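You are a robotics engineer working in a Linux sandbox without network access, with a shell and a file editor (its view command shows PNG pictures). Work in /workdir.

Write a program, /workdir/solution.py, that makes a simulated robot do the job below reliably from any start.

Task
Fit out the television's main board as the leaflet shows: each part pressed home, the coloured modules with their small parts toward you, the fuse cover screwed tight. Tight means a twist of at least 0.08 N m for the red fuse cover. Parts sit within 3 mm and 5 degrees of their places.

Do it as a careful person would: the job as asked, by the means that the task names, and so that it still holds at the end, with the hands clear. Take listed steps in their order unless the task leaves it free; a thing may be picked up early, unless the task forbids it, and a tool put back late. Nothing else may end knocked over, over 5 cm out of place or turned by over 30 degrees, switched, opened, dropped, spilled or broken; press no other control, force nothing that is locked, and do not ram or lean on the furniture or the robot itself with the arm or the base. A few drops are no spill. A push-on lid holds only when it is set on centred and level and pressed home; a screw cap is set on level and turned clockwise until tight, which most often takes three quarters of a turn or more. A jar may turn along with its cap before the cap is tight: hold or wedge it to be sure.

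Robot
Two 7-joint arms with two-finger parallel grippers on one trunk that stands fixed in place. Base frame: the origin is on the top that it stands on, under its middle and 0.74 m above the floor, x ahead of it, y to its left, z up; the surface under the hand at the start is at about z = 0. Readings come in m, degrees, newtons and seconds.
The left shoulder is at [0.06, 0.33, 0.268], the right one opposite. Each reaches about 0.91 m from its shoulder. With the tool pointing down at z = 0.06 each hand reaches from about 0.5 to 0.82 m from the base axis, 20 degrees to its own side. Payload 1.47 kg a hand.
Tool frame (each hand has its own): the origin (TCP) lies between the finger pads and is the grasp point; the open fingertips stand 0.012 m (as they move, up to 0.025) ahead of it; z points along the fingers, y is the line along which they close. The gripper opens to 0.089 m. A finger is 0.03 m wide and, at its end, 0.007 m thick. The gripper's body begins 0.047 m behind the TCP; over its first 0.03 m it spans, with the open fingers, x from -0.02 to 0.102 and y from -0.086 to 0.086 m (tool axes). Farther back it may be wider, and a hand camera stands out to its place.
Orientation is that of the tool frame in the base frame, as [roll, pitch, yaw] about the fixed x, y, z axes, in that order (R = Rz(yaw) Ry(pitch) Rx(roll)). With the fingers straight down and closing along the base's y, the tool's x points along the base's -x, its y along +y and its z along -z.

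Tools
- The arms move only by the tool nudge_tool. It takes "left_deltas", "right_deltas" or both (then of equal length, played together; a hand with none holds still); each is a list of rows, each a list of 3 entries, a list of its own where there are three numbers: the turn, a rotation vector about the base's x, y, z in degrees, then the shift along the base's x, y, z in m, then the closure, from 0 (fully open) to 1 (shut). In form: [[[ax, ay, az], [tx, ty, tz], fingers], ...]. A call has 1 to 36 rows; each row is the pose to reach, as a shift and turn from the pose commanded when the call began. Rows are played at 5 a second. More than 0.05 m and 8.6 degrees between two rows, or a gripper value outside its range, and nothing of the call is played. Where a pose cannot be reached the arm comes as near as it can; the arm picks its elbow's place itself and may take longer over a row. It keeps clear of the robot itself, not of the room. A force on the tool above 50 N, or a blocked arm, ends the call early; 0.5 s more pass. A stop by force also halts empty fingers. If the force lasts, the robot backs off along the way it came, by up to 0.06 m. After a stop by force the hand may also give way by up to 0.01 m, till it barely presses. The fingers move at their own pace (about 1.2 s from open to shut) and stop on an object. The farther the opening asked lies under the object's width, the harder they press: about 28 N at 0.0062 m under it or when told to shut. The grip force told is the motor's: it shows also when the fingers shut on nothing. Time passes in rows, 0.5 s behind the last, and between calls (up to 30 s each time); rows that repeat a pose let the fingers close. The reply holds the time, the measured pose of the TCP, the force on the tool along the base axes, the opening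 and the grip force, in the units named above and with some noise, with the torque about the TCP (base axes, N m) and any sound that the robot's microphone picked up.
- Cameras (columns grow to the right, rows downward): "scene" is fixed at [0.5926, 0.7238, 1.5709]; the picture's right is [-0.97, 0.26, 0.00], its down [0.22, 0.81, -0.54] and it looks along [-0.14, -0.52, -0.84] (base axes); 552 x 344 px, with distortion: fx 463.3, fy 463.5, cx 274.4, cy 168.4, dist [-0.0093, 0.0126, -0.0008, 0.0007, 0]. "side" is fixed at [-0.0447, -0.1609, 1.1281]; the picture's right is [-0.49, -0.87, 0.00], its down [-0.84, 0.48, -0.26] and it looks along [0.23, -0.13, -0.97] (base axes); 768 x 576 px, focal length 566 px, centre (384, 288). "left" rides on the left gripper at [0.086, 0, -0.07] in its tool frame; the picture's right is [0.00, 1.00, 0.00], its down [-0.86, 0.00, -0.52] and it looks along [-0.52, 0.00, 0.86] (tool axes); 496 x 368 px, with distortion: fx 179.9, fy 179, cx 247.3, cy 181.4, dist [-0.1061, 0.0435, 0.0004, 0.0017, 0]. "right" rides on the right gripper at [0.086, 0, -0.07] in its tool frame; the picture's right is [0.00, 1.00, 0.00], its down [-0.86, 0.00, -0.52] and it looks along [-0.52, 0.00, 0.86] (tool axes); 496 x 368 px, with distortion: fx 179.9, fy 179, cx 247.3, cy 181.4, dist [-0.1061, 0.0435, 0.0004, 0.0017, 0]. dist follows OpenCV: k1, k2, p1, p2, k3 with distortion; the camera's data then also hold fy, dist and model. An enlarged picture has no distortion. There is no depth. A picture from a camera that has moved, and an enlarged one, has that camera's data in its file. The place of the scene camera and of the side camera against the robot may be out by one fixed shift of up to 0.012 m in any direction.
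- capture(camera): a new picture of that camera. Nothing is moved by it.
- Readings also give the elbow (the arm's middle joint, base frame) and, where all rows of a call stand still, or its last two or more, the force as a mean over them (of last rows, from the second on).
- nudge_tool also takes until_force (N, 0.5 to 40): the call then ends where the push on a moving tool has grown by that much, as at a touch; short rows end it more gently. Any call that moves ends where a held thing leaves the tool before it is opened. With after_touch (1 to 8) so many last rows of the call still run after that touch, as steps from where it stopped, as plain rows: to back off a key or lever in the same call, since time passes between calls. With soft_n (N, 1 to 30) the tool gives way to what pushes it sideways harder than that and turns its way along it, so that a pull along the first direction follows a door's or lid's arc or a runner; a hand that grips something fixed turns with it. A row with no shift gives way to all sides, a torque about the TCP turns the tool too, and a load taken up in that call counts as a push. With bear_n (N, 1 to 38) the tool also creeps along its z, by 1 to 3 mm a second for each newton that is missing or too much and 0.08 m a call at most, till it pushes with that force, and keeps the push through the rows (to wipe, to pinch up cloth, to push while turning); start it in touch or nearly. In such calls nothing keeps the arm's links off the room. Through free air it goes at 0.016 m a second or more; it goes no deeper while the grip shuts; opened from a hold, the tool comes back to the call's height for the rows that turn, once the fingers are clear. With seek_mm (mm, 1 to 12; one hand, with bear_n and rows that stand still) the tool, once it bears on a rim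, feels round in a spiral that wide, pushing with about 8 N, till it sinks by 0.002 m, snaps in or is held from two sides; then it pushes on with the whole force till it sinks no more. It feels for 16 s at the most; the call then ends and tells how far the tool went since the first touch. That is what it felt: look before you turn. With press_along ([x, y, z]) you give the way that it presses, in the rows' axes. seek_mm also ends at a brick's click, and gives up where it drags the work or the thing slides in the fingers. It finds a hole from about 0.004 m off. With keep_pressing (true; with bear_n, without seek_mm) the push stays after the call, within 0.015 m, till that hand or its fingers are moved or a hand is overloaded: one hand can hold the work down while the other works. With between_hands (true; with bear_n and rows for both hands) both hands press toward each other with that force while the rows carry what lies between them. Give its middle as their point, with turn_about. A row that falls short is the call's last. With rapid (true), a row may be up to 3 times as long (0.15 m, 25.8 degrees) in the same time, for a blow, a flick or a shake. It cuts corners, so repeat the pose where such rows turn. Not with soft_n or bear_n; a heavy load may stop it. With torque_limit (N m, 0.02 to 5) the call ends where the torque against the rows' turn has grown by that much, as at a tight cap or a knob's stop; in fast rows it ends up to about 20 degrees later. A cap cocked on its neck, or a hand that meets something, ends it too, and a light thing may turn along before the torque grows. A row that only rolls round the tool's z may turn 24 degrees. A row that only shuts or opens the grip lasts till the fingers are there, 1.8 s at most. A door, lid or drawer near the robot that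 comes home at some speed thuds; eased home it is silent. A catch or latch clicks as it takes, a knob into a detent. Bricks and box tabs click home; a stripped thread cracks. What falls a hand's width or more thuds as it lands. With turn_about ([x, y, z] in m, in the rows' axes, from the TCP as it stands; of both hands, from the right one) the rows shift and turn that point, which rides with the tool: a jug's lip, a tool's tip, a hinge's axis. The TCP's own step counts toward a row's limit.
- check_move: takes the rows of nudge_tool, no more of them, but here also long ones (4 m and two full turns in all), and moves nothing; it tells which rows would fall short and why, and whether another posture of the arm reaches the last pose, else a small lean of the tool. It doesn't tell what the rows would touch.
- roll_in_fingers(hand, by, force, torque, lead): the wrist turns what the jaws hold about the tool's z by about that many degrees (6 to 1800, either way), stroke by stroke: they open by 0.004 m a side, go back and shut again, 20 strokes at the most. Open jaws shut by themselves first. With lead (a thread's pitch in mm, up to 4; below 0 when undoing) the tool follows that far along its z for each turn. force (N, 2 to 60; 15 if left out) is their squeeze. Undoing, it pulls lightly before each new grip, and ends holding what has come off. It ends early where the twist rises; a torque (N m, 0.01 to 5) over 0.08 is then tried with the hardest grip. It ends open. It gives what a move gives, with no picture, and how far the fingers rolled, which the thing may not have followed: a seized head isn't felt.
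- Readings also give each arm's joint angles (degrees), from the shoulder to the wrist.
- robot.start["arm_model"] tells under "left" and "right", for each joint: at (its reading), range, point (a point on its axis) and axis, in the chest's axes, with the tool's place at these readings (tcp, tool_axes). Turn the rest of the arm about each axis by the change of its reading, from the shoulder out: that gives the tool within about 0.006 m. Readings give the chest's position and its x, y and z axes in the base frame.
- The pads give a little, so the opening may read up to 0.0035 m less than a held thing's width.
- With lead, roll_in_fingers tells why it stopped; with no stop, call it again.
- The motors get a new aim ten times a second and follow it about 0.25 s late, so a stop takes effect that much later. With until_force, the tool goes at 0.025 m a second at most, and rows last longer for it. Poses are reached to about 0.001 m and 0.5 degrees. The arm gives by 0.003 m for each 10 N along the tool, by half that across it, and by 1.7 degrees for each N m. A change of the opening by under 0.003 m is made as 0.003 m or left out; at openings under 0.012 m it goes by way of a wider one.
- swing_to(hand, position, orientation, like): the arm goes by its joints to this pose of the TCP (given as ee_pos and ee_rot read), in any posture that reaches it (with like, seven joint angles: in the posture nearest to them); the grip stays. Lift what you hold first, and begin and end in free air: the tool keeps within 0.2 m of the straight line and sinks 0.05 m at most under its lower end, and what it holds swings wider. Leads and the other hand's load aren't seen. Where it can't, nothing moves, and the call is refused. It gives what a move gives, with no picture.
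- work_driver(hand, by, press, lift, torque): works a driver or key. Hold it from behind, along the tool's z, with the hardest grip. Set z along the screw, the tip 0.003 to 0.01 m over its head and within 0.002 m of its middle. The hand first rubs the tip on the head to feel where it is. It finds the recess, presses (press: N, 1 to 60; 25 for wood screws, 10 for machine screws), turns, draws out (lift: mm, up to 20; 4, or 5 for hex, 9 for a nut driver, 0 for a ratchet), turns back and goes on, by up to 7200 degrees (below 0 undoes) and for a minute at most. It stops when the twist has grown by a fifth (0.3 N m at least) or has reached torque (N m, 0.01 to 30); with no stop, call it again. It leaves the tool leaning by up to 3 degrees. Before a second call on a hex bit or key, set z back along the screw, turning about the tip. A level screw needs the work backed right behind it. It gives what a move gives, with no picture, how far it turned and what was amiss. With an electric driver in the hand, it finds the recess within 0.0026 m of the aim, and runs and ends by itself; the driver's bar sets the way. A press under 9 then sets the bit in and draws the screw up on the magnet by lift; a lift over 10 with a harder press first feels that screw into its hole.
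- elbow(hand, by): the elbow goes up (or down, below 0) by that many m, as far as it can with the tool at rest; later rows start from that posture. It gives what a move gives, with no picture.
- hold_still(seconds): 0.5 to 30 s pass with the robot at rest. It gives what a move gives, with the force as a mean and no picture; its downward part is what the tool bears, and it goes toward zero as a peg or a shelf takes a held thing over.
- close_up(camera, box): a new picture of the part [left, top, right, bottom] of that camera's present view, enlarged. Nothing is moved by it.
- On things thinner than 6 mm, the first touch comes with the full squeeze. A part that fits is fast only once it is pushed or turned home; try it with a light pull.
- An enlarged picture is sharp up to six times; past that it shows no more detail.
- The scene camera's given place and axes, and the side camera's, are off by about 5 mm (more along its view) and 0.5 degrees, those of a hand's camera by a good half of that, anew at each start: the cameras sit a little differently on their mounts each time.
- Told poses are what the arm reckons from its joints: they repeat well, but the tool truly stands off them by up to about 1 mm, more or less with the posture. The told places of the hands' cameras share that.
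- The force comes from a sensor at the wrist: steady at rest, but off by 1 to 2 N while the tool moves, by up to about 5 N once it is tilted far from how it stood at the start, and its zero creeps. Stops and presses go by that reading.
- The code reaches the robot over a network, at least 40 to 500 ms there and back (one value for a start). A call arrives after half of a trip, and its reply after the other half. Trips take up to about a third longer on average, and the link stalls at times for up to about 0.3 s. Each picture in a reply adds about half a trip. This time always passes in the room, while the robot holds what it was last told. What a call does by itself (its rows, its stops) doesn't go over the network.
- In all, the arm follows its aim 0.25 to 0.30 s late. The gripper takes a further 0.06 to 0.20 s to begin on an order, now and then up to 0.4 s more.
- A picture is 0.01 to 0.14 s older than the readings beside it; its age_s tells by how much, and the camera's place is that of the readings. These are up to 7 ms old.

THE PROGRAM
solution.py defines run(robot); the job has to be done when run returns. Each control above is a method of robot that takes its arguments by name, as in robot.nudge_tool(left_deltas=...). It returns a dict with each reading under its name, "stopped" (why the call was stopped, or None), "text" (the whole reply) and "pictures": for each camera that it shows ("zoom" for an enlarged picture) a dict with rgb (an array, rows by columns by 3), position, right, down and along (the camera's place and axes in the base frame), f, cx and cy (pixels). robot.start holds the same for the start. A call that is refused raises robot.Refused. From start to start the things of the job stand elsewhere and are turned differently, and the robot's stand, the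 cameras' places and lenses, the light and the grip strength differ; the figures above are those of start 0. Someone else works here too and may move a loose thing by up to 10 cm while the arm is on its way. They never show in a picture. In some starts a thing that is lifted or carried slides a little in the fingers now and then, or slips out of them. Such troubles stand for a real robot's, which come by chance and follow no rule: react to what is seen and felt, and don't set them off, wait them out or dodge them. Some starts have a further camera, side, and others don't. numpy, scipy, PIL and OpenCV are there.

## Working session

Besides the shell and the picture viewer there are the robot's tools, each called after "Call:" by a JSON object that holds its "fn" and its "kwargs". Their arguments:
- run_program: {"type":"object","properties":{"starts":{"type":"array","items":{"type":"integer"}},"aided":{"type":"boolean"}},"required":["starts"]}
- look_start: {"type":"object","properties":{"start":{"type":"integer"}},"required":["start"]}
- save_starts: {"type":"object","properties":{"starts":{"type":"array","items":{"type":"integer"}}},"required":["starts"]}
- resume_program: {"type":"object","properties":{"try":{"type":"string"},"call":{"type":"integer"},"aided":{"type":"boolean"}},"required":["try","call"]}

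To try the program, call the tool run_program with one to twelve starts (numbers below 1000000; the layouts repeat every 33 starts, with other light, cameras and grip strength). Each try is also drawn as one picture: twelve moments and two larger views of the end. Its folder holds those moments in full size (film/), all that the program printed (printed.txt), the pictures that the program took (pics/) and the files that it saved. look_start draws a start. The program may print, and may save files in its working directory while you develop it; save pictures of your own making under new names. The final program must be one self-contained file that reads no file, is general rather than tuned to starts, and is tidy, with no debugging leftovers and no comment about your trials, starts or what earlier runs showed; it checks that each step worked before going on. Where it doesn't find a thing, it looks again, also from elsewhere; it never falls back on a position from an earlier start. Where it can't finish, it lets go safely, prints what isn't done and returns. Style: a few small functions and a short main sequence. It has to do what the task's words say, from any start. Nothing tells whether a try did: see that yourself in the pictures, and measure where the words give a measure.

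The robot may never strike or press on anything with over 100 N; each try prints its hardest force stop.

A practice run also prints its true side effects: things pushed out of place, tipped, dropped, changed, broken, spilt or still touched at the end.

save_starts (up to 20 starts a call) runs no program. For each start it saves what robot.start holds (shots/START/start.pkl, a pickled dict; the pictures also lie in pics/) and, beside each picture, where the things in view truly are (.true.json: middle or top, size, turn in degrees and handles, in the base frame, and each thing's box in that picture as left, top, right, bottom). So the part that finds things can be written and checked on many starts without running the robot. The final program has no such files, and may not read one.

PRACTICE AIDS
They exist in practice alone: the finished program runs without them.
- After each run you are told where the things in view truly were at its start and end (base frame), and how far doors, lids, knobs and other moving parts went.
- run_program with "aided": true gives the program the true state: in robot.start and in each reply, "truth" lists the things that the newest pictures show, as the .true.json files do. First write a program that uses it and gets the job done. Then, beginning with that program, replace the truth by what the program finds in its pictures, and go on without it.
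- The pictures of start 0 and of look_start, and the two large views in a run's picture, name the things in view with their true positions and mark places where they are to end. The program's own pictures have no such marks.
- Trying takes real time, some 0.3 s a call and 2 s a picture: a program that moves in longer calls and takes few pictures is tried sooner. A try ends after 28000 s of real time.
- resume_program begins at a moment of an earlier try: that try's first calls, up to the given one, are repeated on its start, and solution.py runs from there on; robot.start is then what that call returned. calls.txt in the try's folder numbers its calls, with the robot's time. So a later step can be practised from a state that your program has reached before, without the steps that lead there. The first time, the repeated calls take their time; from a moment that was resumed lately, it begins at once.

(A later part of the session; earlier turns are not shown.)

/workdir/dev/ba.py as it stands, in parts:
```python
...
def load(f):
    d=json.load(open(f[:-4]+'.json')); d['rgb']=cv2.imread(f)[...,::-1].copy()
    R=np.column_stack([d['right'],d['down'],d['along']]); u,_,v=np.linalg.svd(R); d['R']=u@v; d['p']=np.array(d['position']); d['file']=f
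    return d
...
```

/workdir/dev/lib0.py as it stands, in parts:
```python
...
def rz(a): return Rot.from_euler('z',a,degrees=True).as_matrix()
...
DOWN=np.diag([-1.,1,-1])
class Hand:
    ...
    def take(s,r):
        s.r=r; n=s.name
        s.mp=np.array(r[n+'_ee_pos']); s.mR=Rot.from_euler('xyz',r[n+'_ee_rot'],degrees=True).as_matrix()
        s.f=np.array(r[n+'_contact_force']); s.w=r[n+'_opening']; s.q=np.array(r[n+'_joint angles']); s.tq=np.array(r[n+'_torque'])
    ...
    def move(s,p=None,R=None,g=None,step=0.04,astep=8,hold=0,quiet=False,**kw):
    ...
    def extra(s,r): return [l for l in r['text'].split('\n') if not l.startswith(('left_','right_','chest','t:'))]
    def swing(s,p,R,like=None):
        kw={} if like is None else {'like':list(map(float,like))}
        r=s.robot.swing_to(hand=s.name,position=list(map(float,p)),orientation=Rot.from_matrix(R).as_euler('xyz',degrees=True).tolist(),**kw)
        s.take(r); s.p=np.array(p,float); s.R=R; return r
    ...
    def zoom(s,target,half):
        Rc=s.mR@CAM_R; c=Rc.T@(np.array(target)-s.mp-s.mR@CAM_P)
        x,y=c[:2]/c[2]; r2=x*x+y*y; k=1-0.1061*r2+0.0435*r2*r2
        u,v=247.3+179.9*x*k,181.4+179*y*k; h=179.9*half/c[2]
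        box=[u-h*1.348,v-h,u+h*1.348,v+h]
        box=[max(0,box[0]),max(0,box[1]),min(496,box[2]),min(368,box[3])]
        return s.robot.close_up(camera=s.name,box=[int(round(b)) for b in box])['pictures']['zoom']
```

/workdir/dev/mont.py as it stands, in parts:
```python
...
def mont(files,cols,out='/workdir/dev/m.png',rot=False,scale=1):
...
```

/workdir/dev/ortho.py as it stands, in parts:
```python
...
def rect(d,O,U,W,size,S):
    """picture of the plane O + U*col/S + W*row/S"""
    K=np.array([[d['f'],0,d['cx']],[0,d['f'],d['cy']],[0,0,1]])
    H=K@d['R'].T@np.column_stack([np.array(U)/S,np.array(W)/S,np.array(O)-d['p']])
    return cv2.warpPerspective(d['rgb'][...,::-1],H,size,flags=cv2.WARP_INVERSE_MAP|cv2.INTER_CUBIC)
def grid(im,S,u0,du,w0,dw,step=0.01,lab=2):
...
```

View /workdir/dev/m.png

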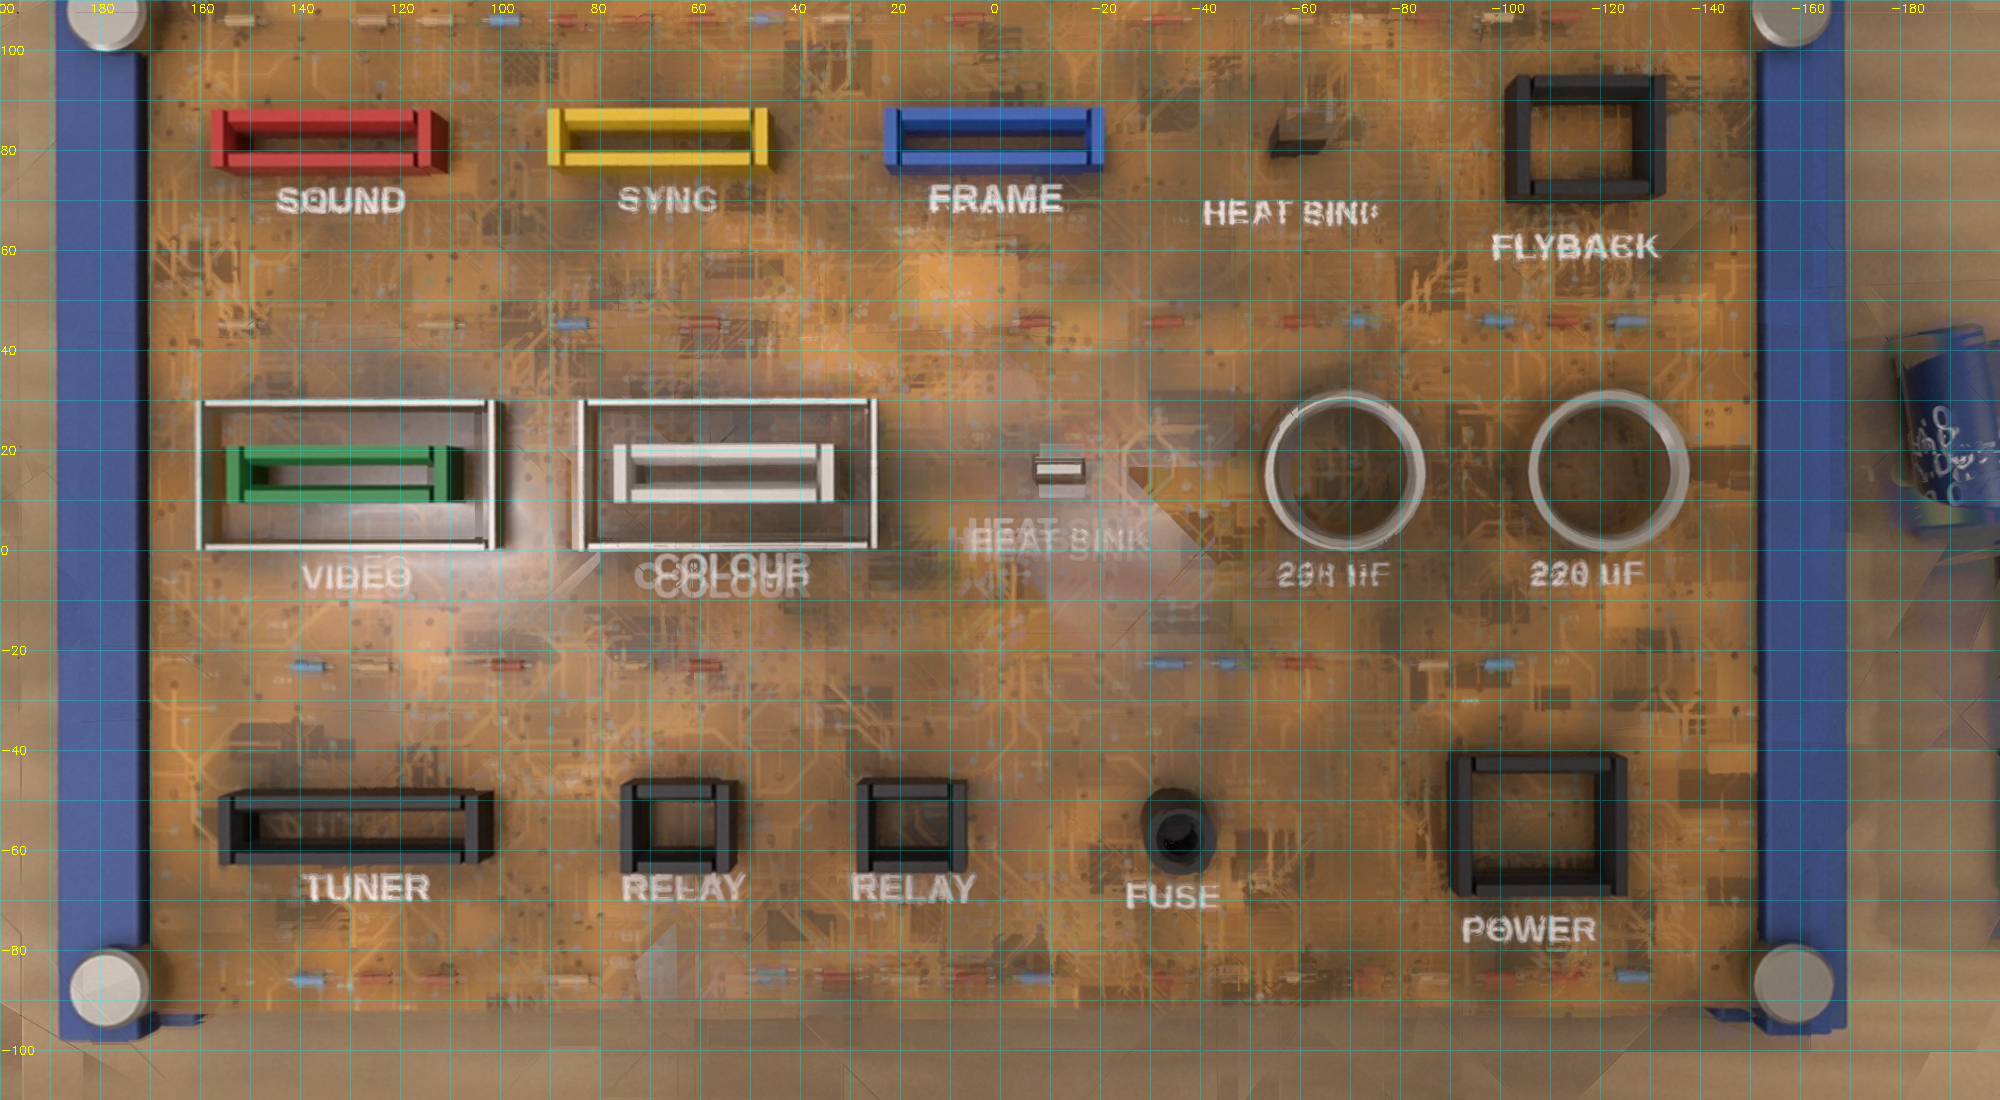

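```bash
cd /workdir; python3 - <<'EOF'
import sys; sys.path.insert(0,'dev')
from mont import *
from ortho import *
mont([cv2.imread(f'shots/{s}/pics/000_right.png')[:260] for s in range(1,33,1)][:30],6,scale=0.66,rot=True)
F=sorted(glob.glob('runs/008_start0/pics/*zoom.png'))[12:]
log=pickle.load(open('runs/008_start0/griplog.pkl','rb'))
T=[]
for k,i in ((0,0),(1,2),(2,4),(3,6),(4,8),(6,12)):
    d=load(F[i]); r=log[k]; p=np.array(r['right_ee_pos']); S=2500
    im=rect(d,p+[-0.11,0,0.16],[1,0,0],[0,0,-1],(550,500),S)
    T.append(grid(im,S,-0.11,1,-0.16,1))
mont(T,3,out='dev/m2.png')
EOF
```

```text
(no output)
```

View /workdir/dev/m.png

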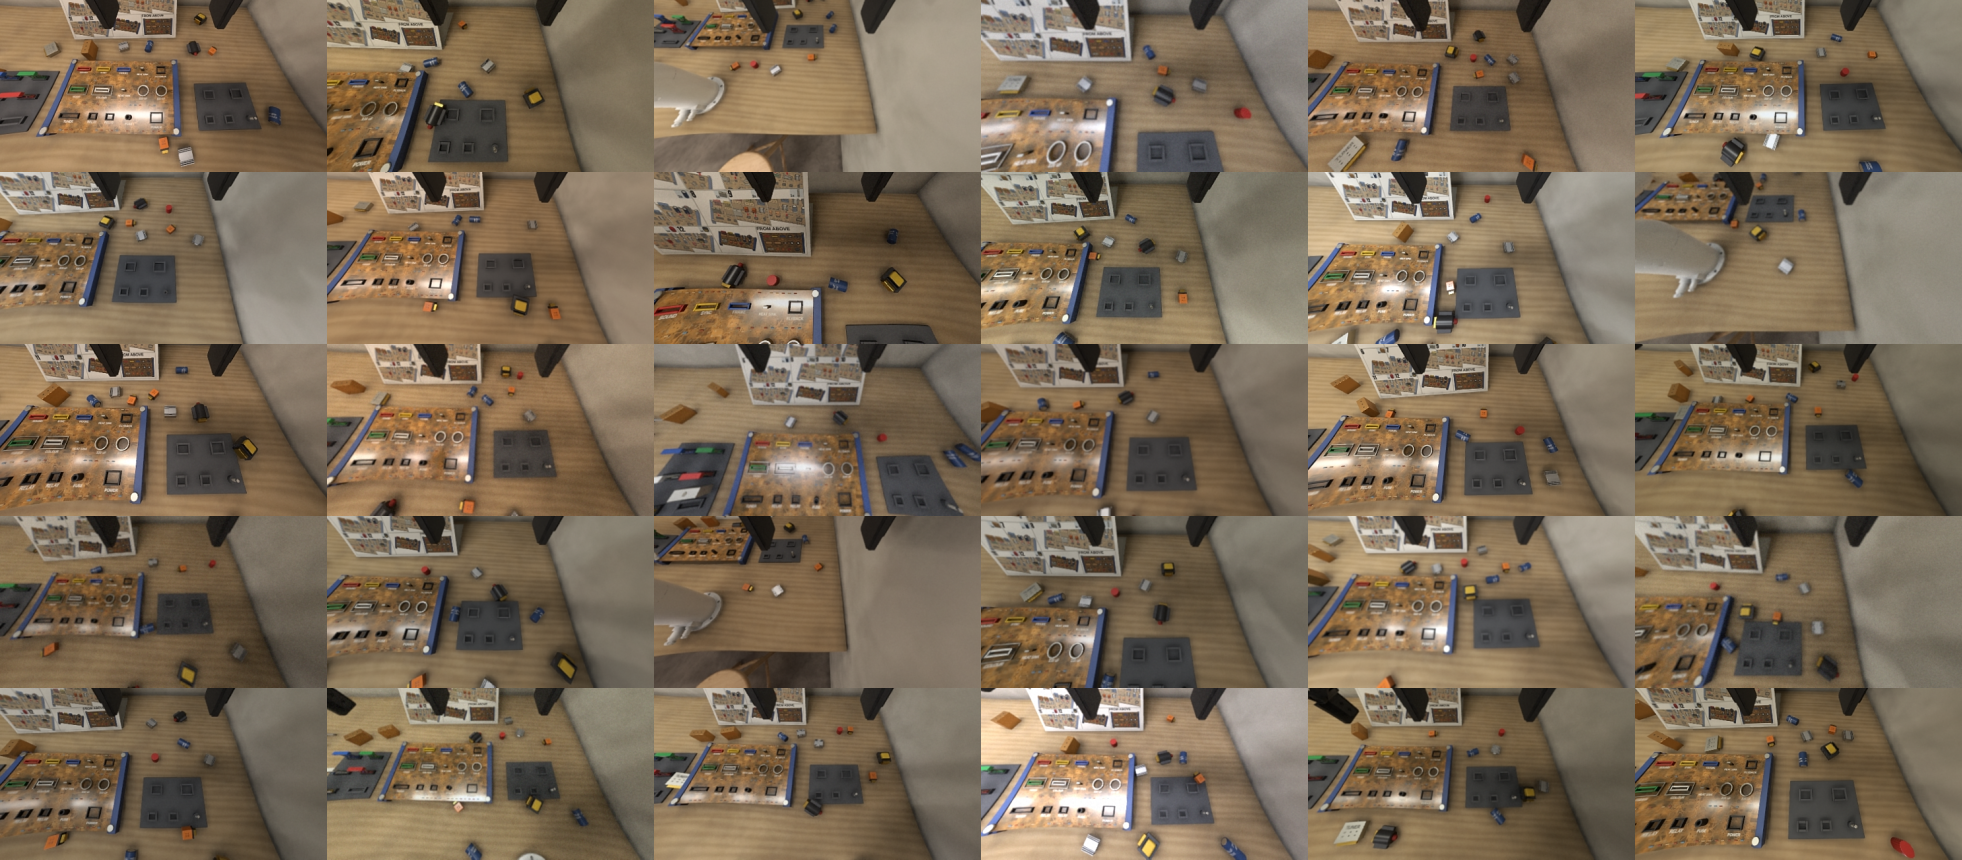

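View /workdir/dev/m2.png

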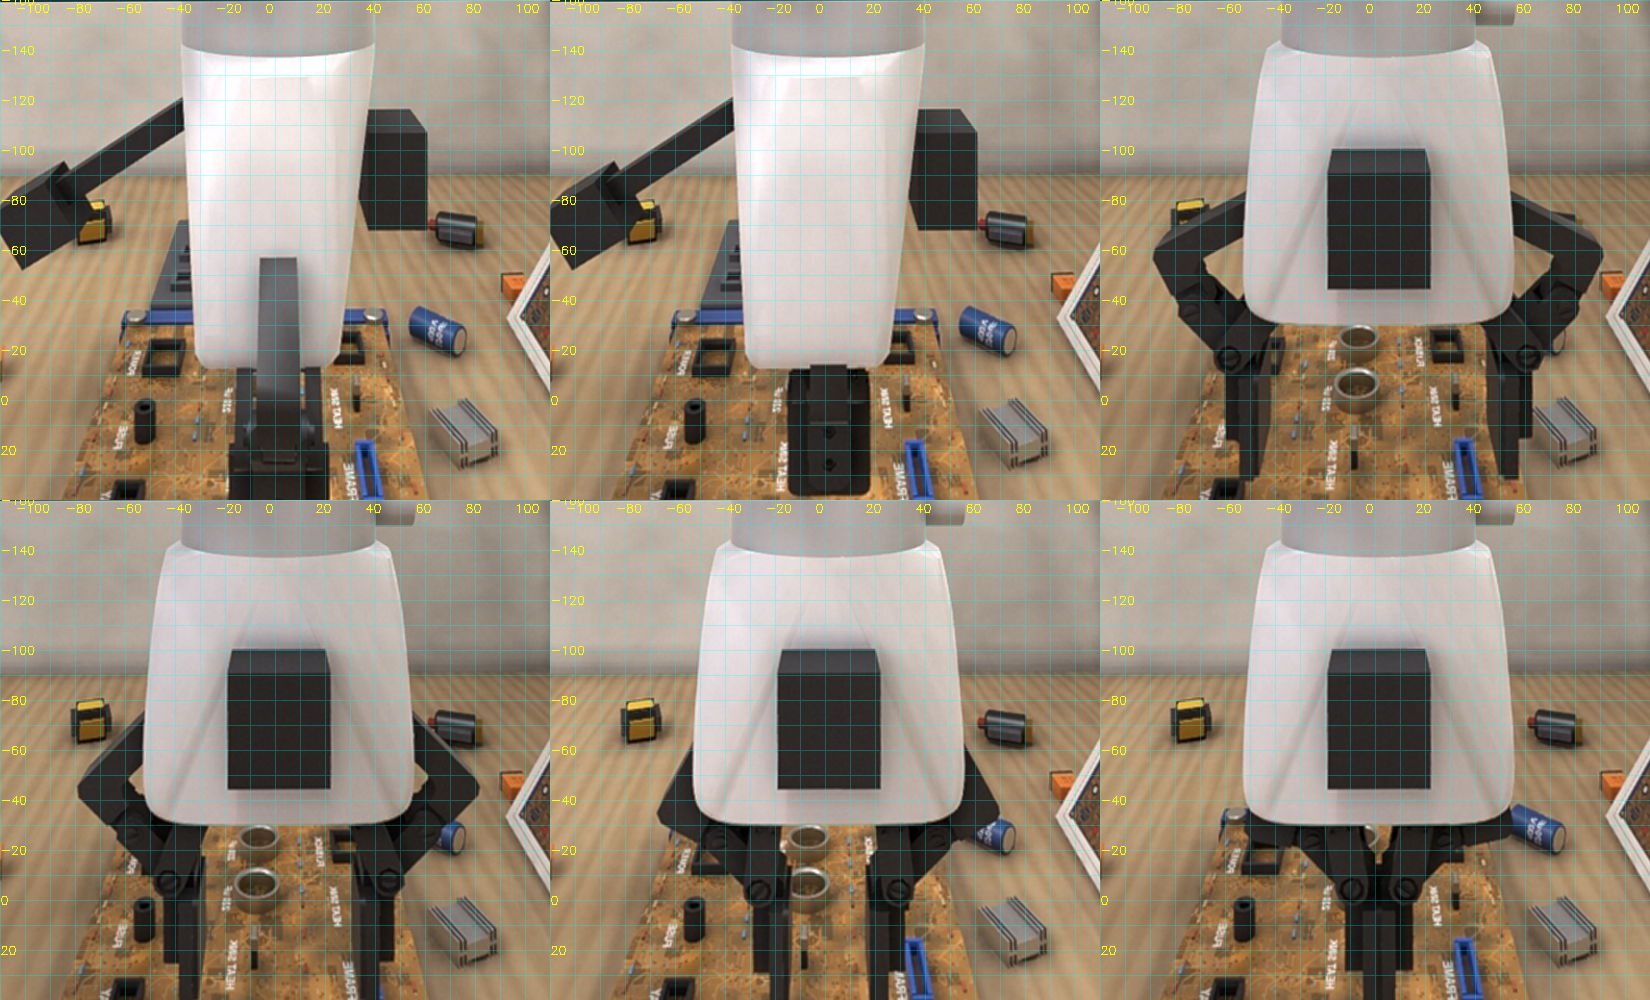

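```bash
cd /workdir; cat > dev/s5.py <<'EOF'
def tip(w): return np.sqrt(0.055**2-(w/2-0.009)**2)-0.0299
def G(w): return float(np.clip(1-w/0.0889,0,1))
def tr(r,name): return [(t['centre'],t['yaw'],t['tilt']) for t in r.get('truth',[]) if name in t['name']]
def run(robot):
    R=Hand(robot,'right'); L=Hand(robot,'left')
    R.move([0.3,-0.55,0.3])
    Q=rz(-90)@DOWN
    L.swing([0.297,-0.008,0.2],Q,like=[20,0,30,110,0,70,100])
    for name,src,dst,off in (('red',(0.297,-0.008),(0.3825,-0.1645),(0,0)),('yellow',(0.237,0.078),(0.3826,-0.2315),(0.0012,0.0)),('blue',(0.357,0.078),(0.3827,-0.2988),(0,0.002))):
        L.move([*src,0.16],Q,g=G(0.03),hold=3); L.move([*src,0.069],hold=1,step=0.02)
        L.move(g=1,hold=4); print(name,'grip',L.w,L.r['left_gripper_force'],L.f,L.q)
        robot.close_up(camera='left',box=[150,70,346,270])
        L.move([*src,0.16],hold=2); f0=L.f; print('lifted',L.w,L.f)
        d=np.array(dst)+off
        L.move([*d,0.16]); L.move([*d,0.069+0.022+0.012],hold=3); f0=L.f
        robot.close_up(camera='left',box=[150,70,346,270])
        for k in range(1,30):
            r=L.move([*d,0.069+0.022+0.010-k*0.001],hold=2)
            print(k,(L.mp-[*dst,0.091])*1000,L.f-f0,L.tq,L.extra(r)[:3],tr(r,name))
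            if L.f[2]-f0[2]>38 or r['stopped']: break
        robot.close_up(camera='left',box=[150,70,346,270])
        L.move(L.mp); L.move(g=G(0.03),hold=3); L.move([*d,0.16]); print(tr(robot.close_up(camera='left',box=[150,70,346,270]),name))
EOF
cat dev/lib0.py dev/s5.py > solution.py
```

```text
(no output)
```

Call:
{"fn": "run_program", "kwargs": {"starts": [0], "aided": true}}

```text
start 0: the program ran to its end; ended at 159 s after 128 calls; force stops 0; side effects: none; picture: runs/009_start0/film.png
truly, at the start (base frame, m): long fuse middle [0.237, -0.675, 0.022], turned -90.0 degrees; copper shield can middle [0.037, -0.096, 0.027], turned 6.0 degrees; copper shield can middle [0.466, -0.112, 0.027], turned -21.0 degrees; red plug-in module middle [0.297, -0.008, 0.032], turned -90.0 degrees; yellow plug-in module middle [0.237, 0.078, 0.032], turned -90.0 degrees; blue plug-in module middle [0.357, 0.078, 0.032], turned -90.0 degrees; green plug-in module middle [0.357, -0.008, 0.032], turned -90.0 degrees; white plug-in module middle [0.297, 0.078, 0.032], turned -90.0 degrees; tuner module middle [0.44, 0.119, 0.009], turned 94.0 degrees; orange relay middle [0.094, -0.433, 0.009], turned 73.0 degrees; orange relay middle [0.556, -0.543, 0.009], turned 178.0 degrees; flyback transformer middle [0.528, -0.655, 0.016], turned -70.0 degrees; power transformer middle [0.116, -0.67, 0.018], turned -19.0 degrees; smoothing capacitor middle [0.325, -0.511, 0.012], turned -81.0 degrees; smoothing capacitor middle [0.464, -0.471, 0.012], turned 134.0 degrees; heat sink middle [0.456, -0.244, 0.009], turned 50.0 degrees
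truly, at the end (base frame, m): long fuse middle [0.237, -0.675, 0.022], turned -90.0 degrees; copper shield can middle [0.037, -0.096, 0.027], turned 6.0 degrees; copper shield can middle [0.466, -0.112, 0.027], turned -21.0 degrees; red plug-in module middle [0.383, -0.165, 0.054], turned -90.0 degrees; yellow plug-in module middle [0.383, -0.232, 0.054], turned -90.0 degrees; blue plug-in module middle [0.382, -0.299, 0.054], turned -90.0 degrees; green plug-in module middle [0.357, -0.008, 0.032], turned -90.0 degrees; white plug-in module middle [0.297, 0.078, 0.032], turned -90.0 degrees; tuner module middle [0.44, 0.119, 0.009], turned 94.0 degrees; orange relay middle [0.094, -0.433, 0.009], turned 73.0 degrees; orange relay middle [0.556, -0.543, 0.009], turned 178.0 degrees; flyback transformer middle [0.528, -0.655, 0.016], turned -70.0 degrees; power transformer middle [0.116, -0.67, 0.018], turned -19.0 degrees; smoothing capacitor middle [0.325, -0.511, 0.012], turned -81.0 degrees; smoothing capacitor middle [0.464, -0.471, 0.012], turned 134.0 degrees; heat sink middle [0.456, -0.244, 0.009], turned 50.0 degrees
7  0.0107] ["left joints allow a turn about the tool's z of: [320.0, -40.0]"]
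21 [ 0.1  0.3 -0.3] [-2.5  0.4 15. ] [0.17 0.14 0.01] ["left joints allow a turn about the tool's z of: [320.0, -40.0]"] [([0.382, -0.299, 0.054], -90.0, 0)]
MOVE left stopped None err [ 0.0001 -0.0018  0.0117] ["left joints allow a turn about the tool's z of: [320.0, -40.0]"]
22 [ 0.1  0.2 -0.3] [-2.8  0.7 16.3] [0.25 0.15 0.  ] ["left joints allow a turn about the tool's z of: [320.0, -40.0]"] [([0.382, -0.299, 0.054], -90.0, 0)]
MOVE left stopped None err [ 0.0001 -0.0018  0.0127] ["left joints allow a turn about the tool's z of: [320.0, -40.0]"]
23 [ 0.1  0.2 -0.3] [-3.   1.4 17.8] [0.27 0.16 0.01] ["left joints allow a turn about the tool's z of: [320.0, -40.0]"] [([0.382, -0.299, 0.054], -90.0, 0)]
MOVE left stopped None err [ 0.0001 -0.0018  0.0137] ["left joints allow a turn about the tool's z of: [320.0, -40.0]"]
24 [ 0.1  0.2 -0.3] [-3.8  2.9 19.8] [0.34 0.22 0.02] ["left joints allow a turn about the tool's z of: [320.0, -40.0]"] [([0.382, -0.299, 0.054], -90.0, 0)]
MOVE left stopped None err [ 0.0001 -0.0018  0.0146] ["left joints allow a turn about the tool's z of: [320.0, -40.0]"]
25 [ 0.1  0.2 -0.4] [-4.3  3.2 20.9] [0.36 0.16 0.  ] ["left joints allow a turn about the tool's z of: [320.0, -40.0]"] [([0.382, -0.299, 0.054], -90.0, 0)]
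MOVE left stopped None err [ 0.0001 -0.0018  0.0156] ["left joints allow a turn about the tool's z of: [320.0, -40.0]"]
26 [ 0.1  0.2 -0.4] [-4.5  4.  22.2] [0.32 0.2  0.  ] ["left joints allow a turn about the tool's z of: [320.0, -40.0]"] [([0.382, -0.299, 0.054], -90.0, 0)]
MOVE left stopped None err [ 0.0002 -0.0018  0.0166] ["left joints allow a turn about the tool's z of: [320.0, -40.0]"]
27 [ 0.2  0.2 -0.4] [-5.   4.9 23.7] [0.32 0.22 0.02] ["left joints allow a turn about the tool's z of: [320.0, -40.0]"] [([0.382, -0.299, 0.054], -90.0, 1)]
MOVE left stopped None err [ 0.0002 -0.0018  0.0176] ["left joints allow a turn about the tool's z of: [320.0, -40.0]"]
28 [ 0.2  0.2 -0.4] [-5.2  5.5 24.8] [0.35 0.26 0.01] ["left joints allow a turn about the tool's z of: [320.0, -40.0]"] [([0.382, -0.299, 0.054], -90.0, 1)]
MOVE left stopped None err [ 0.0003 -0.0018  0.0186] ["left joints allow a turn about the tool's z of: [320.0, -40.0]"]
29 [ 0.3  0.2 -0.4] [-5.5  6.7 25.9] [ 0.33  0.2  -0.01] ["left joints allow a turn about the tool's z of: [320.0, -40.0]"] [([0.382, -0.299, 0.054], -90.0, 1)]
[([0.382, -0.299, 0.054], -90.0, 1)]
```

```bash
cd /workdir; grep -v '^MOVE' runs/009_start0/printed.txt | sed 's/"left joints allow[^"]*"//' | awk '{ if ($1+0<=15 || $1+0>=29) print }' | cut -c1-170 | head -64; python3 - <<'EOF'
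import sys; sys.path.insert(0,'dev')
from mont import *
mont(sorted(glob.glob('runs/009_start0/pics/*zoom.png'))[:8],4,rot=True)
EOF
```

```text
red grip 0.0121 27.8 [-0.1  0.   0.2] [-11.7  13.6  65.7 139.7 -21.3  36.5 160.5]
lifted 0.0121 [ 0.1 -0.1 -0.2]
1 [0.2 0.  8.8] [0.3 0.2 0.1] [-0.01 -0.03  0.01] [] [([0.383, -0.164, 0.063], -90.0, 0)]
2 [0.1 0.  7.7] [-0.3  0.2  0.1] [-0.03  0.02  0.  ] [] [([0.382, -0.164, 0.062], -90.0, 0)]
3 [ 0.  -0.1  7.2] [-0.2 -0.1  1.6] [-0.02  0.01  0.  ] [] [([0.382, -0.164, 0.061], -90.0, 0)]
4 [-0.2  0.2  7. ] [0.  0.4 2.5] [-0.02  0.01  0.  ] [] [([0.382, -0.164, 0.061], -90.0, 0)]
5 [ 0.  -0.3  6.2] [0.  0.9 3.7] [0.   0.03 0.  ] [] [([0.382, -0.164, 0.06], -90.0, 0)]
6 [ 0.  -0.4  5.9] [-0.1  1.1  4.5] [0.07 0.04 0.  ] [] [([0.382, -0.164, 0.06], -90.0, 0)]
7 [-0.1 -0.5  5.8] [-0.3  1.6  5.5] [0.08 0.05 0.01] [] [([0.382, -0.165, 0.059], -90.0, 0)]
8 [-0.1 -0.6  5.7] [-0.6  2.   6.4] [0.16 0.06 0.  ] [] [([0.382, -0.165, 0.059], -90.0, 0)]
9 [-0.1 -0.5  5.5] [-0.7  1.4  7.2] [0.06 0.07 0.01] [] [([0.382, -0.165, 0.059], -90.0, 0)]
10 [-0.1 -0.7  4.8] [-1.2  2.2  9.5] [0.18 0.1  0.01] [] [([0.382, -0.165, 0.059], -90.0, 0)]
11 [-0.1 -0.7  4.7] [-1.5  2.6 11. ] [0.24 0.11 0.01] [] [([0.382, -0.165, 0.059], -90.0, 0)]
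12 [-0.2 -0.9  4.2] [-1.6  2.9 11.4] [0.19 0.12 0.01] [] [([0.382, -0.165, 0.058], -90.0, 0)]
13 [-0.2 -1.1  3.9] [-1.9  3.3 12.2] [0.24 0.1  0.01] [] [([0.382, -0.165, 0.058], -90.0, 0)]
14 [-0.1 -1.4  3.3] [-2.1  4.  13.8] [0.26 0.15 0.01] [] [([0.382, -0.166, 0.057], -90.0, 1)]
15 [ 0.  -1.4  3.3] [-2.6  5.1 14.6] [0.24 0.14 0.02] [] [([0.382, -0.165, 0.057], -90.0, 1)]
29 [ 0.9 -1.5 -1. ] [-5.7 14.5 32.5] [0.34 0.3  0.  ] [] [([0.383, -0.165, 0.054], -90.0, 2)]
[([0.383, -0.165, 0.054], -90.0, 2)]
yellow grip 0.0121 27.8 [ 0.2 -0.2  0.2] [ -0.9 -23.7  61.4 159.2  35.   38.2 119.6]
lifted 0.0121 [-0.2  0.  -0.2]
1 [1.  0.6 8.8] [0.  0.2 0.7] [ 0.   -0.04  0.  ] [] [([0.384, -0.231, 0.063], -90.0, 1)]
2 [1.  0.5 7.9] [-0.1  0.3  0.6] [-0.01 -0.05  0.01] [] [([0.384, -0.231, 0.062], -90.0, 1)]
3 [1.1 0.6 6.7] [0.  0.1 0.3] [ 0.03 -0.04  0.  ] [] [([0.384, -0.231, 0.06], -90.0, 1)]
4 [0.6 0.4 5.8] [-0.5  0.   0.6] [-0.01  0.    0.01] [] [([0.383, -0.231, 0.059], -90.0, 1)]
5 [0.7 0.5 5.8] [-0.9 -0.1  0.5] [ 0.01 -0.01  0.01] [] [([0.383, -0.231, 0.059], -90.0, 1)]
6 [ 0.7 -0.1  5.4] [-1.7  0.7  3.5] [0.08 0.09 0.  ] [] [([0.383, -0.231, 0.059], -90.0, 1)]
7 [ 0.7 -0.1  5.4] [-1.7  0.8  3.5] [0.07 0.12 0.  ] [] [([0.383, -0.232, 0.059], -90.0, 1)]
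8 [ 0.7 -0.2  5.4] [-2.1  1.9  5.3] [0.09 0.12 0.  ] [] [([0.383, -0.232, 0.059], -90.0, 1)]
9 [ 0.8 -0.3  5.3] [-2.6  2.3  6.8] [0.17 0.15 0.  ] [] [([0.383, -0.232, 0.059], -90.0, 1)]
10 [ 0.8 -0.5  4.9] [-3.   2.7  7.5] [0.14 0.14 0.  ] [] [([0.383, -0.232, 0.058], -90.0, 1)]
11 [ 0.9 -0.4  4.4] [-3.6  1.7  8.3] [0.12 0.17 0.  ] [] [([0.383, -0.232, 0.058], -90.0, 1)]
12 [ 0.9 -0.4  4.4] [-3.8  2.1  9.2] [0.11 0.2  0.01] [] [([0.383, -0.232, 0.058], -90.0, 1)]
13 [ 1.  -0.7  4. ] [-4.   2.2  9.9] [0.13 0.21 0.01] [] [([0.383, -0.232, 0.057], -90.0, 1)]
14 [ 0.7 -1.   3.1] [-4.3  2.2 10.9] [0.15 0.21 0.01] [] [([0.383, -0.232, 0.057], -90.0, 2)]
15 [ 0.8 -1.1  3.1] [-4.7  3.1 12.5] [0.18 0.24 0.01] [] [([0.383, -0.232, 0.057], -90.0, 2)]
29 [ 2.3 -0.9 -0.4] [-8.8 10.7 27.9] [ 0.08  0.4  -0.03] [] [([0.383, -0.232, 0.054], -90.0, 4)]
[([0.383, -0.232, 0.054], -90.0, 3)]
blue grip 0.0121 27.8 [-0.4 -0.4  0.1] [-60.6  -8.5 102.2 144.7  14.8  34.5 119.3]
lifted 0.0121 [-0.4 -0.1 -0.1]
1 [0.  1.9 8.2] [0.1 0.  0.2] [ 0.07 -0.02  0.01] [] [([0.382, -0.297, 0.062], -90.0, 1)]
2 [0.  1.9 7.4] [0.  0.  0.1] [ 0.05 -0.04  0.01] [] [([0.383, -0.297, 0.061], -90.0, 1)]
3 [0.  1.9 7.5] [ 0.2 -0.1  0.2] [ 0.08 -0.01  0.01] [] [([0.383, -0.297, 0.061], -90.0, 1)]
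4 [0.  2.  6.5] [0.4 0.3 0.2] [-0.01  0.03  0.01] [] [([0.383, -0.297, 0.06], -90.0, 1)]
5 [0.  1.5 5.7] [ 0.7 -0.6  0.8] [-0.03  0.03  0.01] [] [([0.383, -0.297, 0.059], -90.0, 1)]
6 [-0.1  1.5  5.4] [ 0.1 -1.5  2.3] [-0.1   0.08  0.01] [] [([0.382, -0.298, 0.059], -90.0, 0)]
7 [-0.1  1.5  5.4] [-0.4 -2.   3.7] [-0.06  0.07  0.01] [] [([0.382, -0.298, 0.059], -90.0, 0)]
8 [-0.1  1.5  5.4] [-0.5 -1.3  5.2] [-0.05  0.11  0.01] [] [([0.382, -0.298, 0.059], -90.0, 0)]
9 [-0.1  1.5  5.4] [-0.8 -0.8  6.5] [-0.01  0.12  0.01] [] [([0.382, -0.298, 0.059], -90.0, 0)]
10 [-0.1  1.5  5.4] [-1.1 -0.4  7.7] [0.02 0.13 0.02] [] [([0.382, -0.298, 0.059], -90.0, 0)]
11 [-0.1  1.4  5.3] [-1.4 -0.1  8.9] [0.04 0.12 0.01] [] [([0.382, -0.298, 0.059], -90.0, 0)]
12 [-0.1  1.1  5.1] [-1.8  0.4 10.1] [0.05 0.11 0.01] [] [([0.382, -0.298, 0.059], -90.0, 0)]
13 [0.  1.  4.4] [-1.9  0.1 10.8] [0.08 0.1  0.01] [] [([0.382, -0.298, 0.058], -90.0, 0)]
14 [0.  0.8 4.1] [-1.7  0.7 11.5] [0.08 0.13 0.01] [] [([0.382, -0.298, 0.058], -90.0, 0)]
15 [-0.1  0.5  3.5] [-2.2  0.8 12.7] [0.19 0.14 0.01] [] [([0.382, -0.298, 0.057], -90.0, 0)]
29 [ 0.3  0.2 -0.4] [-5.5  6.7 25.9] [ 0.33  0.2  -0.01] [] [([0.382, -0.299, 0.054], -90.0, 1)]
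[([0.382, -0.299, 0.054], -90.0, 1)]
```

View /workdir/dev/m.png

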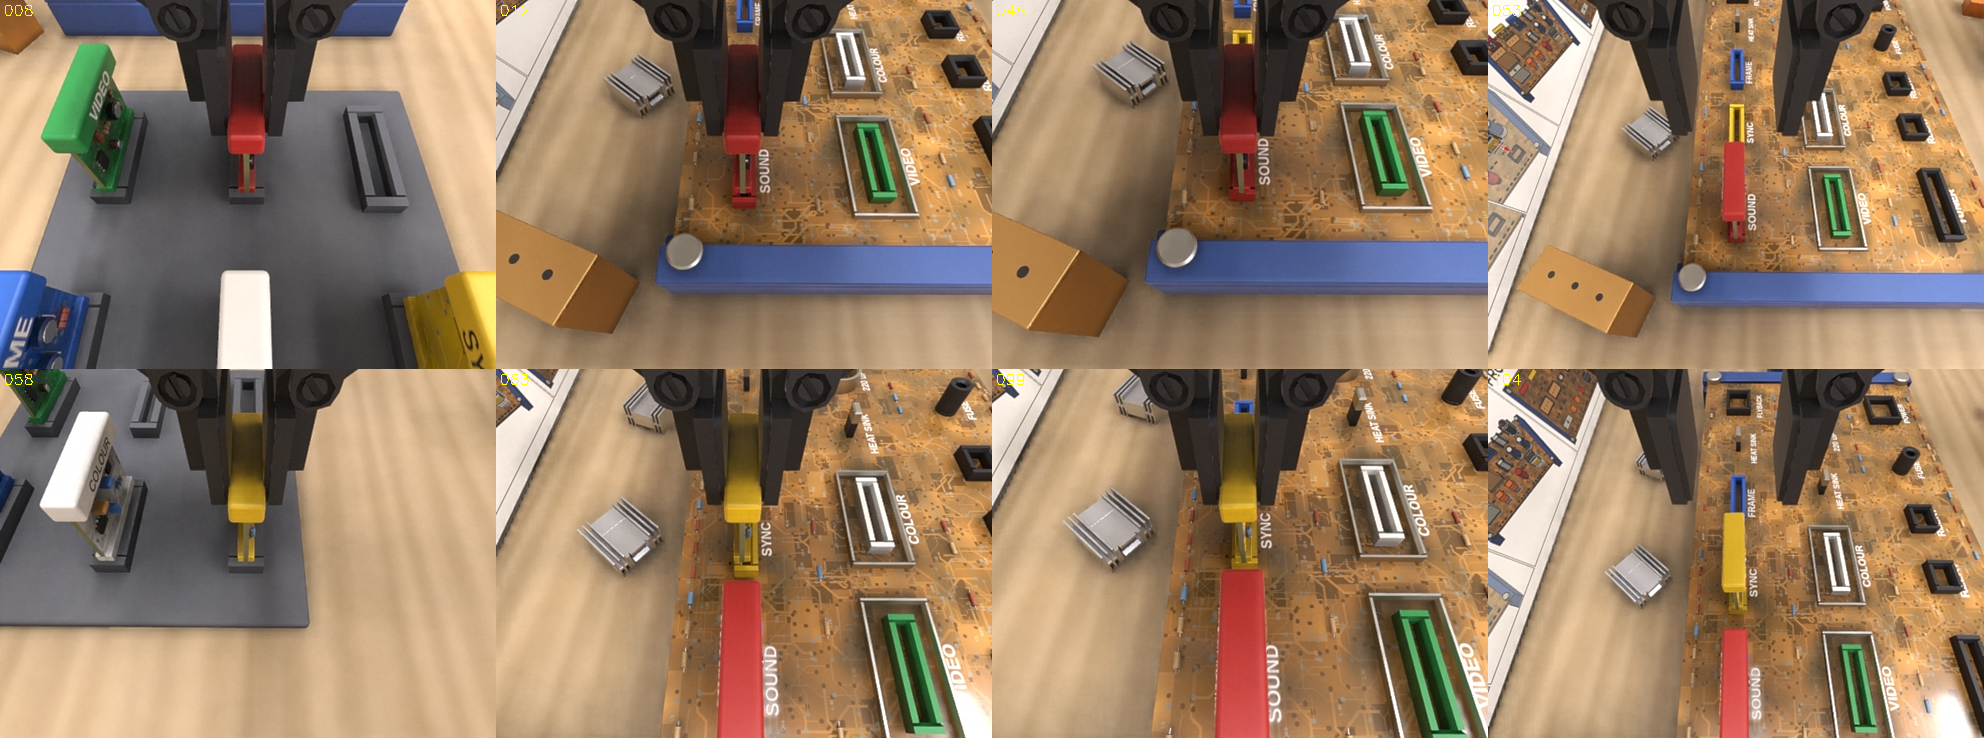

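```bash
cd /workdir; cat > dev/s6.py <<'EOF'
def G(w): return float(np.clip(1-w/0.0889,0,1))
def tr(r,name): return [(t['centre'],t['yaw'],t['tilt']) for t in r.get('truth',[]) if name in t['name']]
def run(robot):
    out=open('log.txt','w'); log=[]
    def P(*a): print(*a,file=out,flush=True)
    R=Hand(robot,'right'); L=Hand(robot,'left')
    R.move([0.3,-0.55,0.3])
    Q=rz(-90)@DOWN
    L.swing([0.297,-0.008,0.2],Q,like=[20,0,30,110,0,70,100])
    for mode,name,src,dst in ((0,'red',(0.297,-0.008),(0.3825,-0.1645)),(1,'yellow',(0.237,0.078),(0.3826,-0.2315)),(2,'blue',(0.357,0.078),(0.3827,-0.2988)),(3,'green',(0.357,-0.008),(0.3153,-0.169)),(4,'white',(0.297,0.078),(0.3155,-0.245))):
        L.move([*src,0.16],Q,g=G(0.03),hold=3); L.move([*src,0.069],hold=1,step=0.02)
        L.move(g=1,hold=4)
        L.move([*src,0.16],hold=2)
        d=np.array(dst)
        L.move([*d,0.16]); L.move([*d,0.069+0.022+0.009],hold=3); f0=L.f
        def show(tag):
            log.append((name,tag,L.p.copy(),L.R.copy(),{k:v for k,v in L.r.items() if k!='pictures'}))
            P(name,tag,L.r['t'],((L.mp-[*dst,0.091])*1000).round(1),(Rot.from_matrix(L.mR@Q.T).as_rotvec(degrees=True)).round(1),L.f-f0,L.tq,[e for e in L.extra(L.r) if 'allow' not in e],tr(L.r,name))
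        show('start'); still=[[[0,0,0],[0,0,0],1]]
        if mode==0:
            for k in range(1,8): L.move([*d,0.1-k*0.004],hold=2,quiet=True); show(k)
        if mode==1:
            for k in range(3): L.take(robot.nudge_tool(left_deltas=still*10,bear_n=28)); show('bear')
        if mode==2:
            for k in range(3): L.take(robot.nudge_tool(left_deltas=still*10,bear_n=28,soft_n=2)); show('bearsoft')
        if mode==3:
            for k in range(2): L.take(robot.nudge_tool(left_deltas=still*10,bear_n=28,seek_mm=3)); show('seek')
        if mode==4:
            for k in range(1,10):
                e=Rot.from_matrix(Q@L.mR.T).as_matrix(); f=L.f-f0
                p=L.p+[f[0]*0.0003,f[1]*0.0003,-0.003]
                rv=Rot.from_matrix(e).as_rotvec(degrees=True)
                L.take(robot.nudge_tool(left_deltas=[[rv.tolist(),(p-L.p).tolist(),1]]*3)); L.p=p; L.R=e@L.R; show(k)
        L.take(robot.hold_still(seconds=0.5)); show('still')
        L.take(robot.nudge_tool(left_deltas=[[[0,0,0],[0,0,0],G(0.03)]]*4)); L.g=G(0.03); show('open')
        L.p=L.mp.copy(); L.R=L.mR.copy(); L.move([*d,0.16],Q); show('up')
        L.swing([*d,0.17],Q)
    pickle.dump(log,open('log.pkl','wb'))
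EOF
cat dev/lib0.py dev/s6.py > solution.py
```

```text
(no output)
```

Call:
{"fn": "run_program", "kwargs": {"starts": [0], "aided": true}}

```text
start 0: the program ran to its end; ended at 158 s after 76 calls; force stops 0; side effects: none; picture: runs/010_start0/film.png
truly, at the start (base frame, m): long fuse middle [0.237, -0.675, 0.022], turned -90.0 degrees; copper shield can middle [0.037, -0.096, 0.027], turned 6.0 degrees; copper shield can middle [0.466, -0.112, 0.027], turned -21.0 degrees; red plug-in module middle [0.297, -0.008, 0.032], turned -90.0 degrees; yellow plug-in module middle [0.237, 0.078, 0.032], turned -90.0 degrees; blue plug-in module middle [0.357, 0.078, 0.032], turned -90.0 degrees; green plug-in module middle [0.357, -0.008, 0.032], turned -90.0 degrees; white plug-in module middle [0.297, 0.078, 0.032], turned -90.0 degrees; tuner module middle [0.44, 0.119, 0.009], turned 94.0 degrees; orange relay middle [0.094, -0.433, 0.009], turned 73.0 degrees; orange relay middle [0.556, -0.543, 0.009], turned 178.0 degrees; flyback transformer middle [0.528, -0.655, 0.016], turned -70.0 degrees; power transformer middle [0.116, -0.67, 0.018], turned -19.0 degrees; smoothing capacitor middle [0.325, -0.511, 0.012], turned -81.0 degrees; smoothing capacitor middle [0.464, -0.471, 0.012], turned 134.0 degrees; heat sink middle [0.456, -0.244, 0.009], turned 50.0 degrees
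truly, at the end (base frame, m): long fuse middle [0.237, -0.675, 0.022], turned -90.0 degrees; copper shield can middle [0.037, -0.096, 0.027], turned 6.0 degrees; copper shield can middle [0.466, -0.112, 0.027], turned -21.0 degrees; red plug-in module middle [0.382, -0.166, 0.054], turned -90.0 degrees; yellow plug-in module middle [0.383, -0.233, 0.058], turned -90.0 degrees; blue plug-in module middle [0.382, -0.299, 0.054], turned -90.0 degrees; green plug-in module middle [0.317, -0.168, 0.054], turned -90.0 degrees; white plug-in module middle [0.315, -0.245, 0.054], turned -90.0 degrees; tuner module middle [0.44, 0.119, 0.009], turned 94.0 degrees; orange relay middle [0.094, -0.433, 0.009], turned 73.0 degrees; orange relay middle [0.556, -0.543, 0.009], turned 178.0 degrees; flyback transformer middle [0.528, -0.655, 0.016], turned -70.0 degrees; power transformer middle [0.116, -0.67, 0.018], turned -19.0 degrees; smoothing capacitor middle [0.325, -0.511, 0.012], turned -81.0 degrees; smoothing capacitor middle [0.464, -0.471, 0.012], turned 134.0 degrees; heat sink middle [0.456, -0.244, 0.009], turned 50.0 degrees
MOVE left stopped None err [-0.001   0.0022 -0.0186] ["left joints allow a turn about the tool's z of: [360.0, -10.0]"]
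MOVE left stopped None err [-0.0022  0.0012 -0.0184] ["left joints allow a turn about the tool's z of: [350.0, -30.0]"]
MOVE left stopped None err [-0.0034  0.0074 -0.0261] ["left joints allow a turn about the tool's z of: [340.0, -30.0]"]
MOVE left stopped None err [-0.0049  0.0026 -0.0051] ["left joints allow a turn about the tool's z of: [360.0, -30.0]"]
MOVE left stopped None err [-0.0018  0.0065 -0.0176] ["left joints allow a turn about the tool's z of: [350.0, -30.0]"]
```

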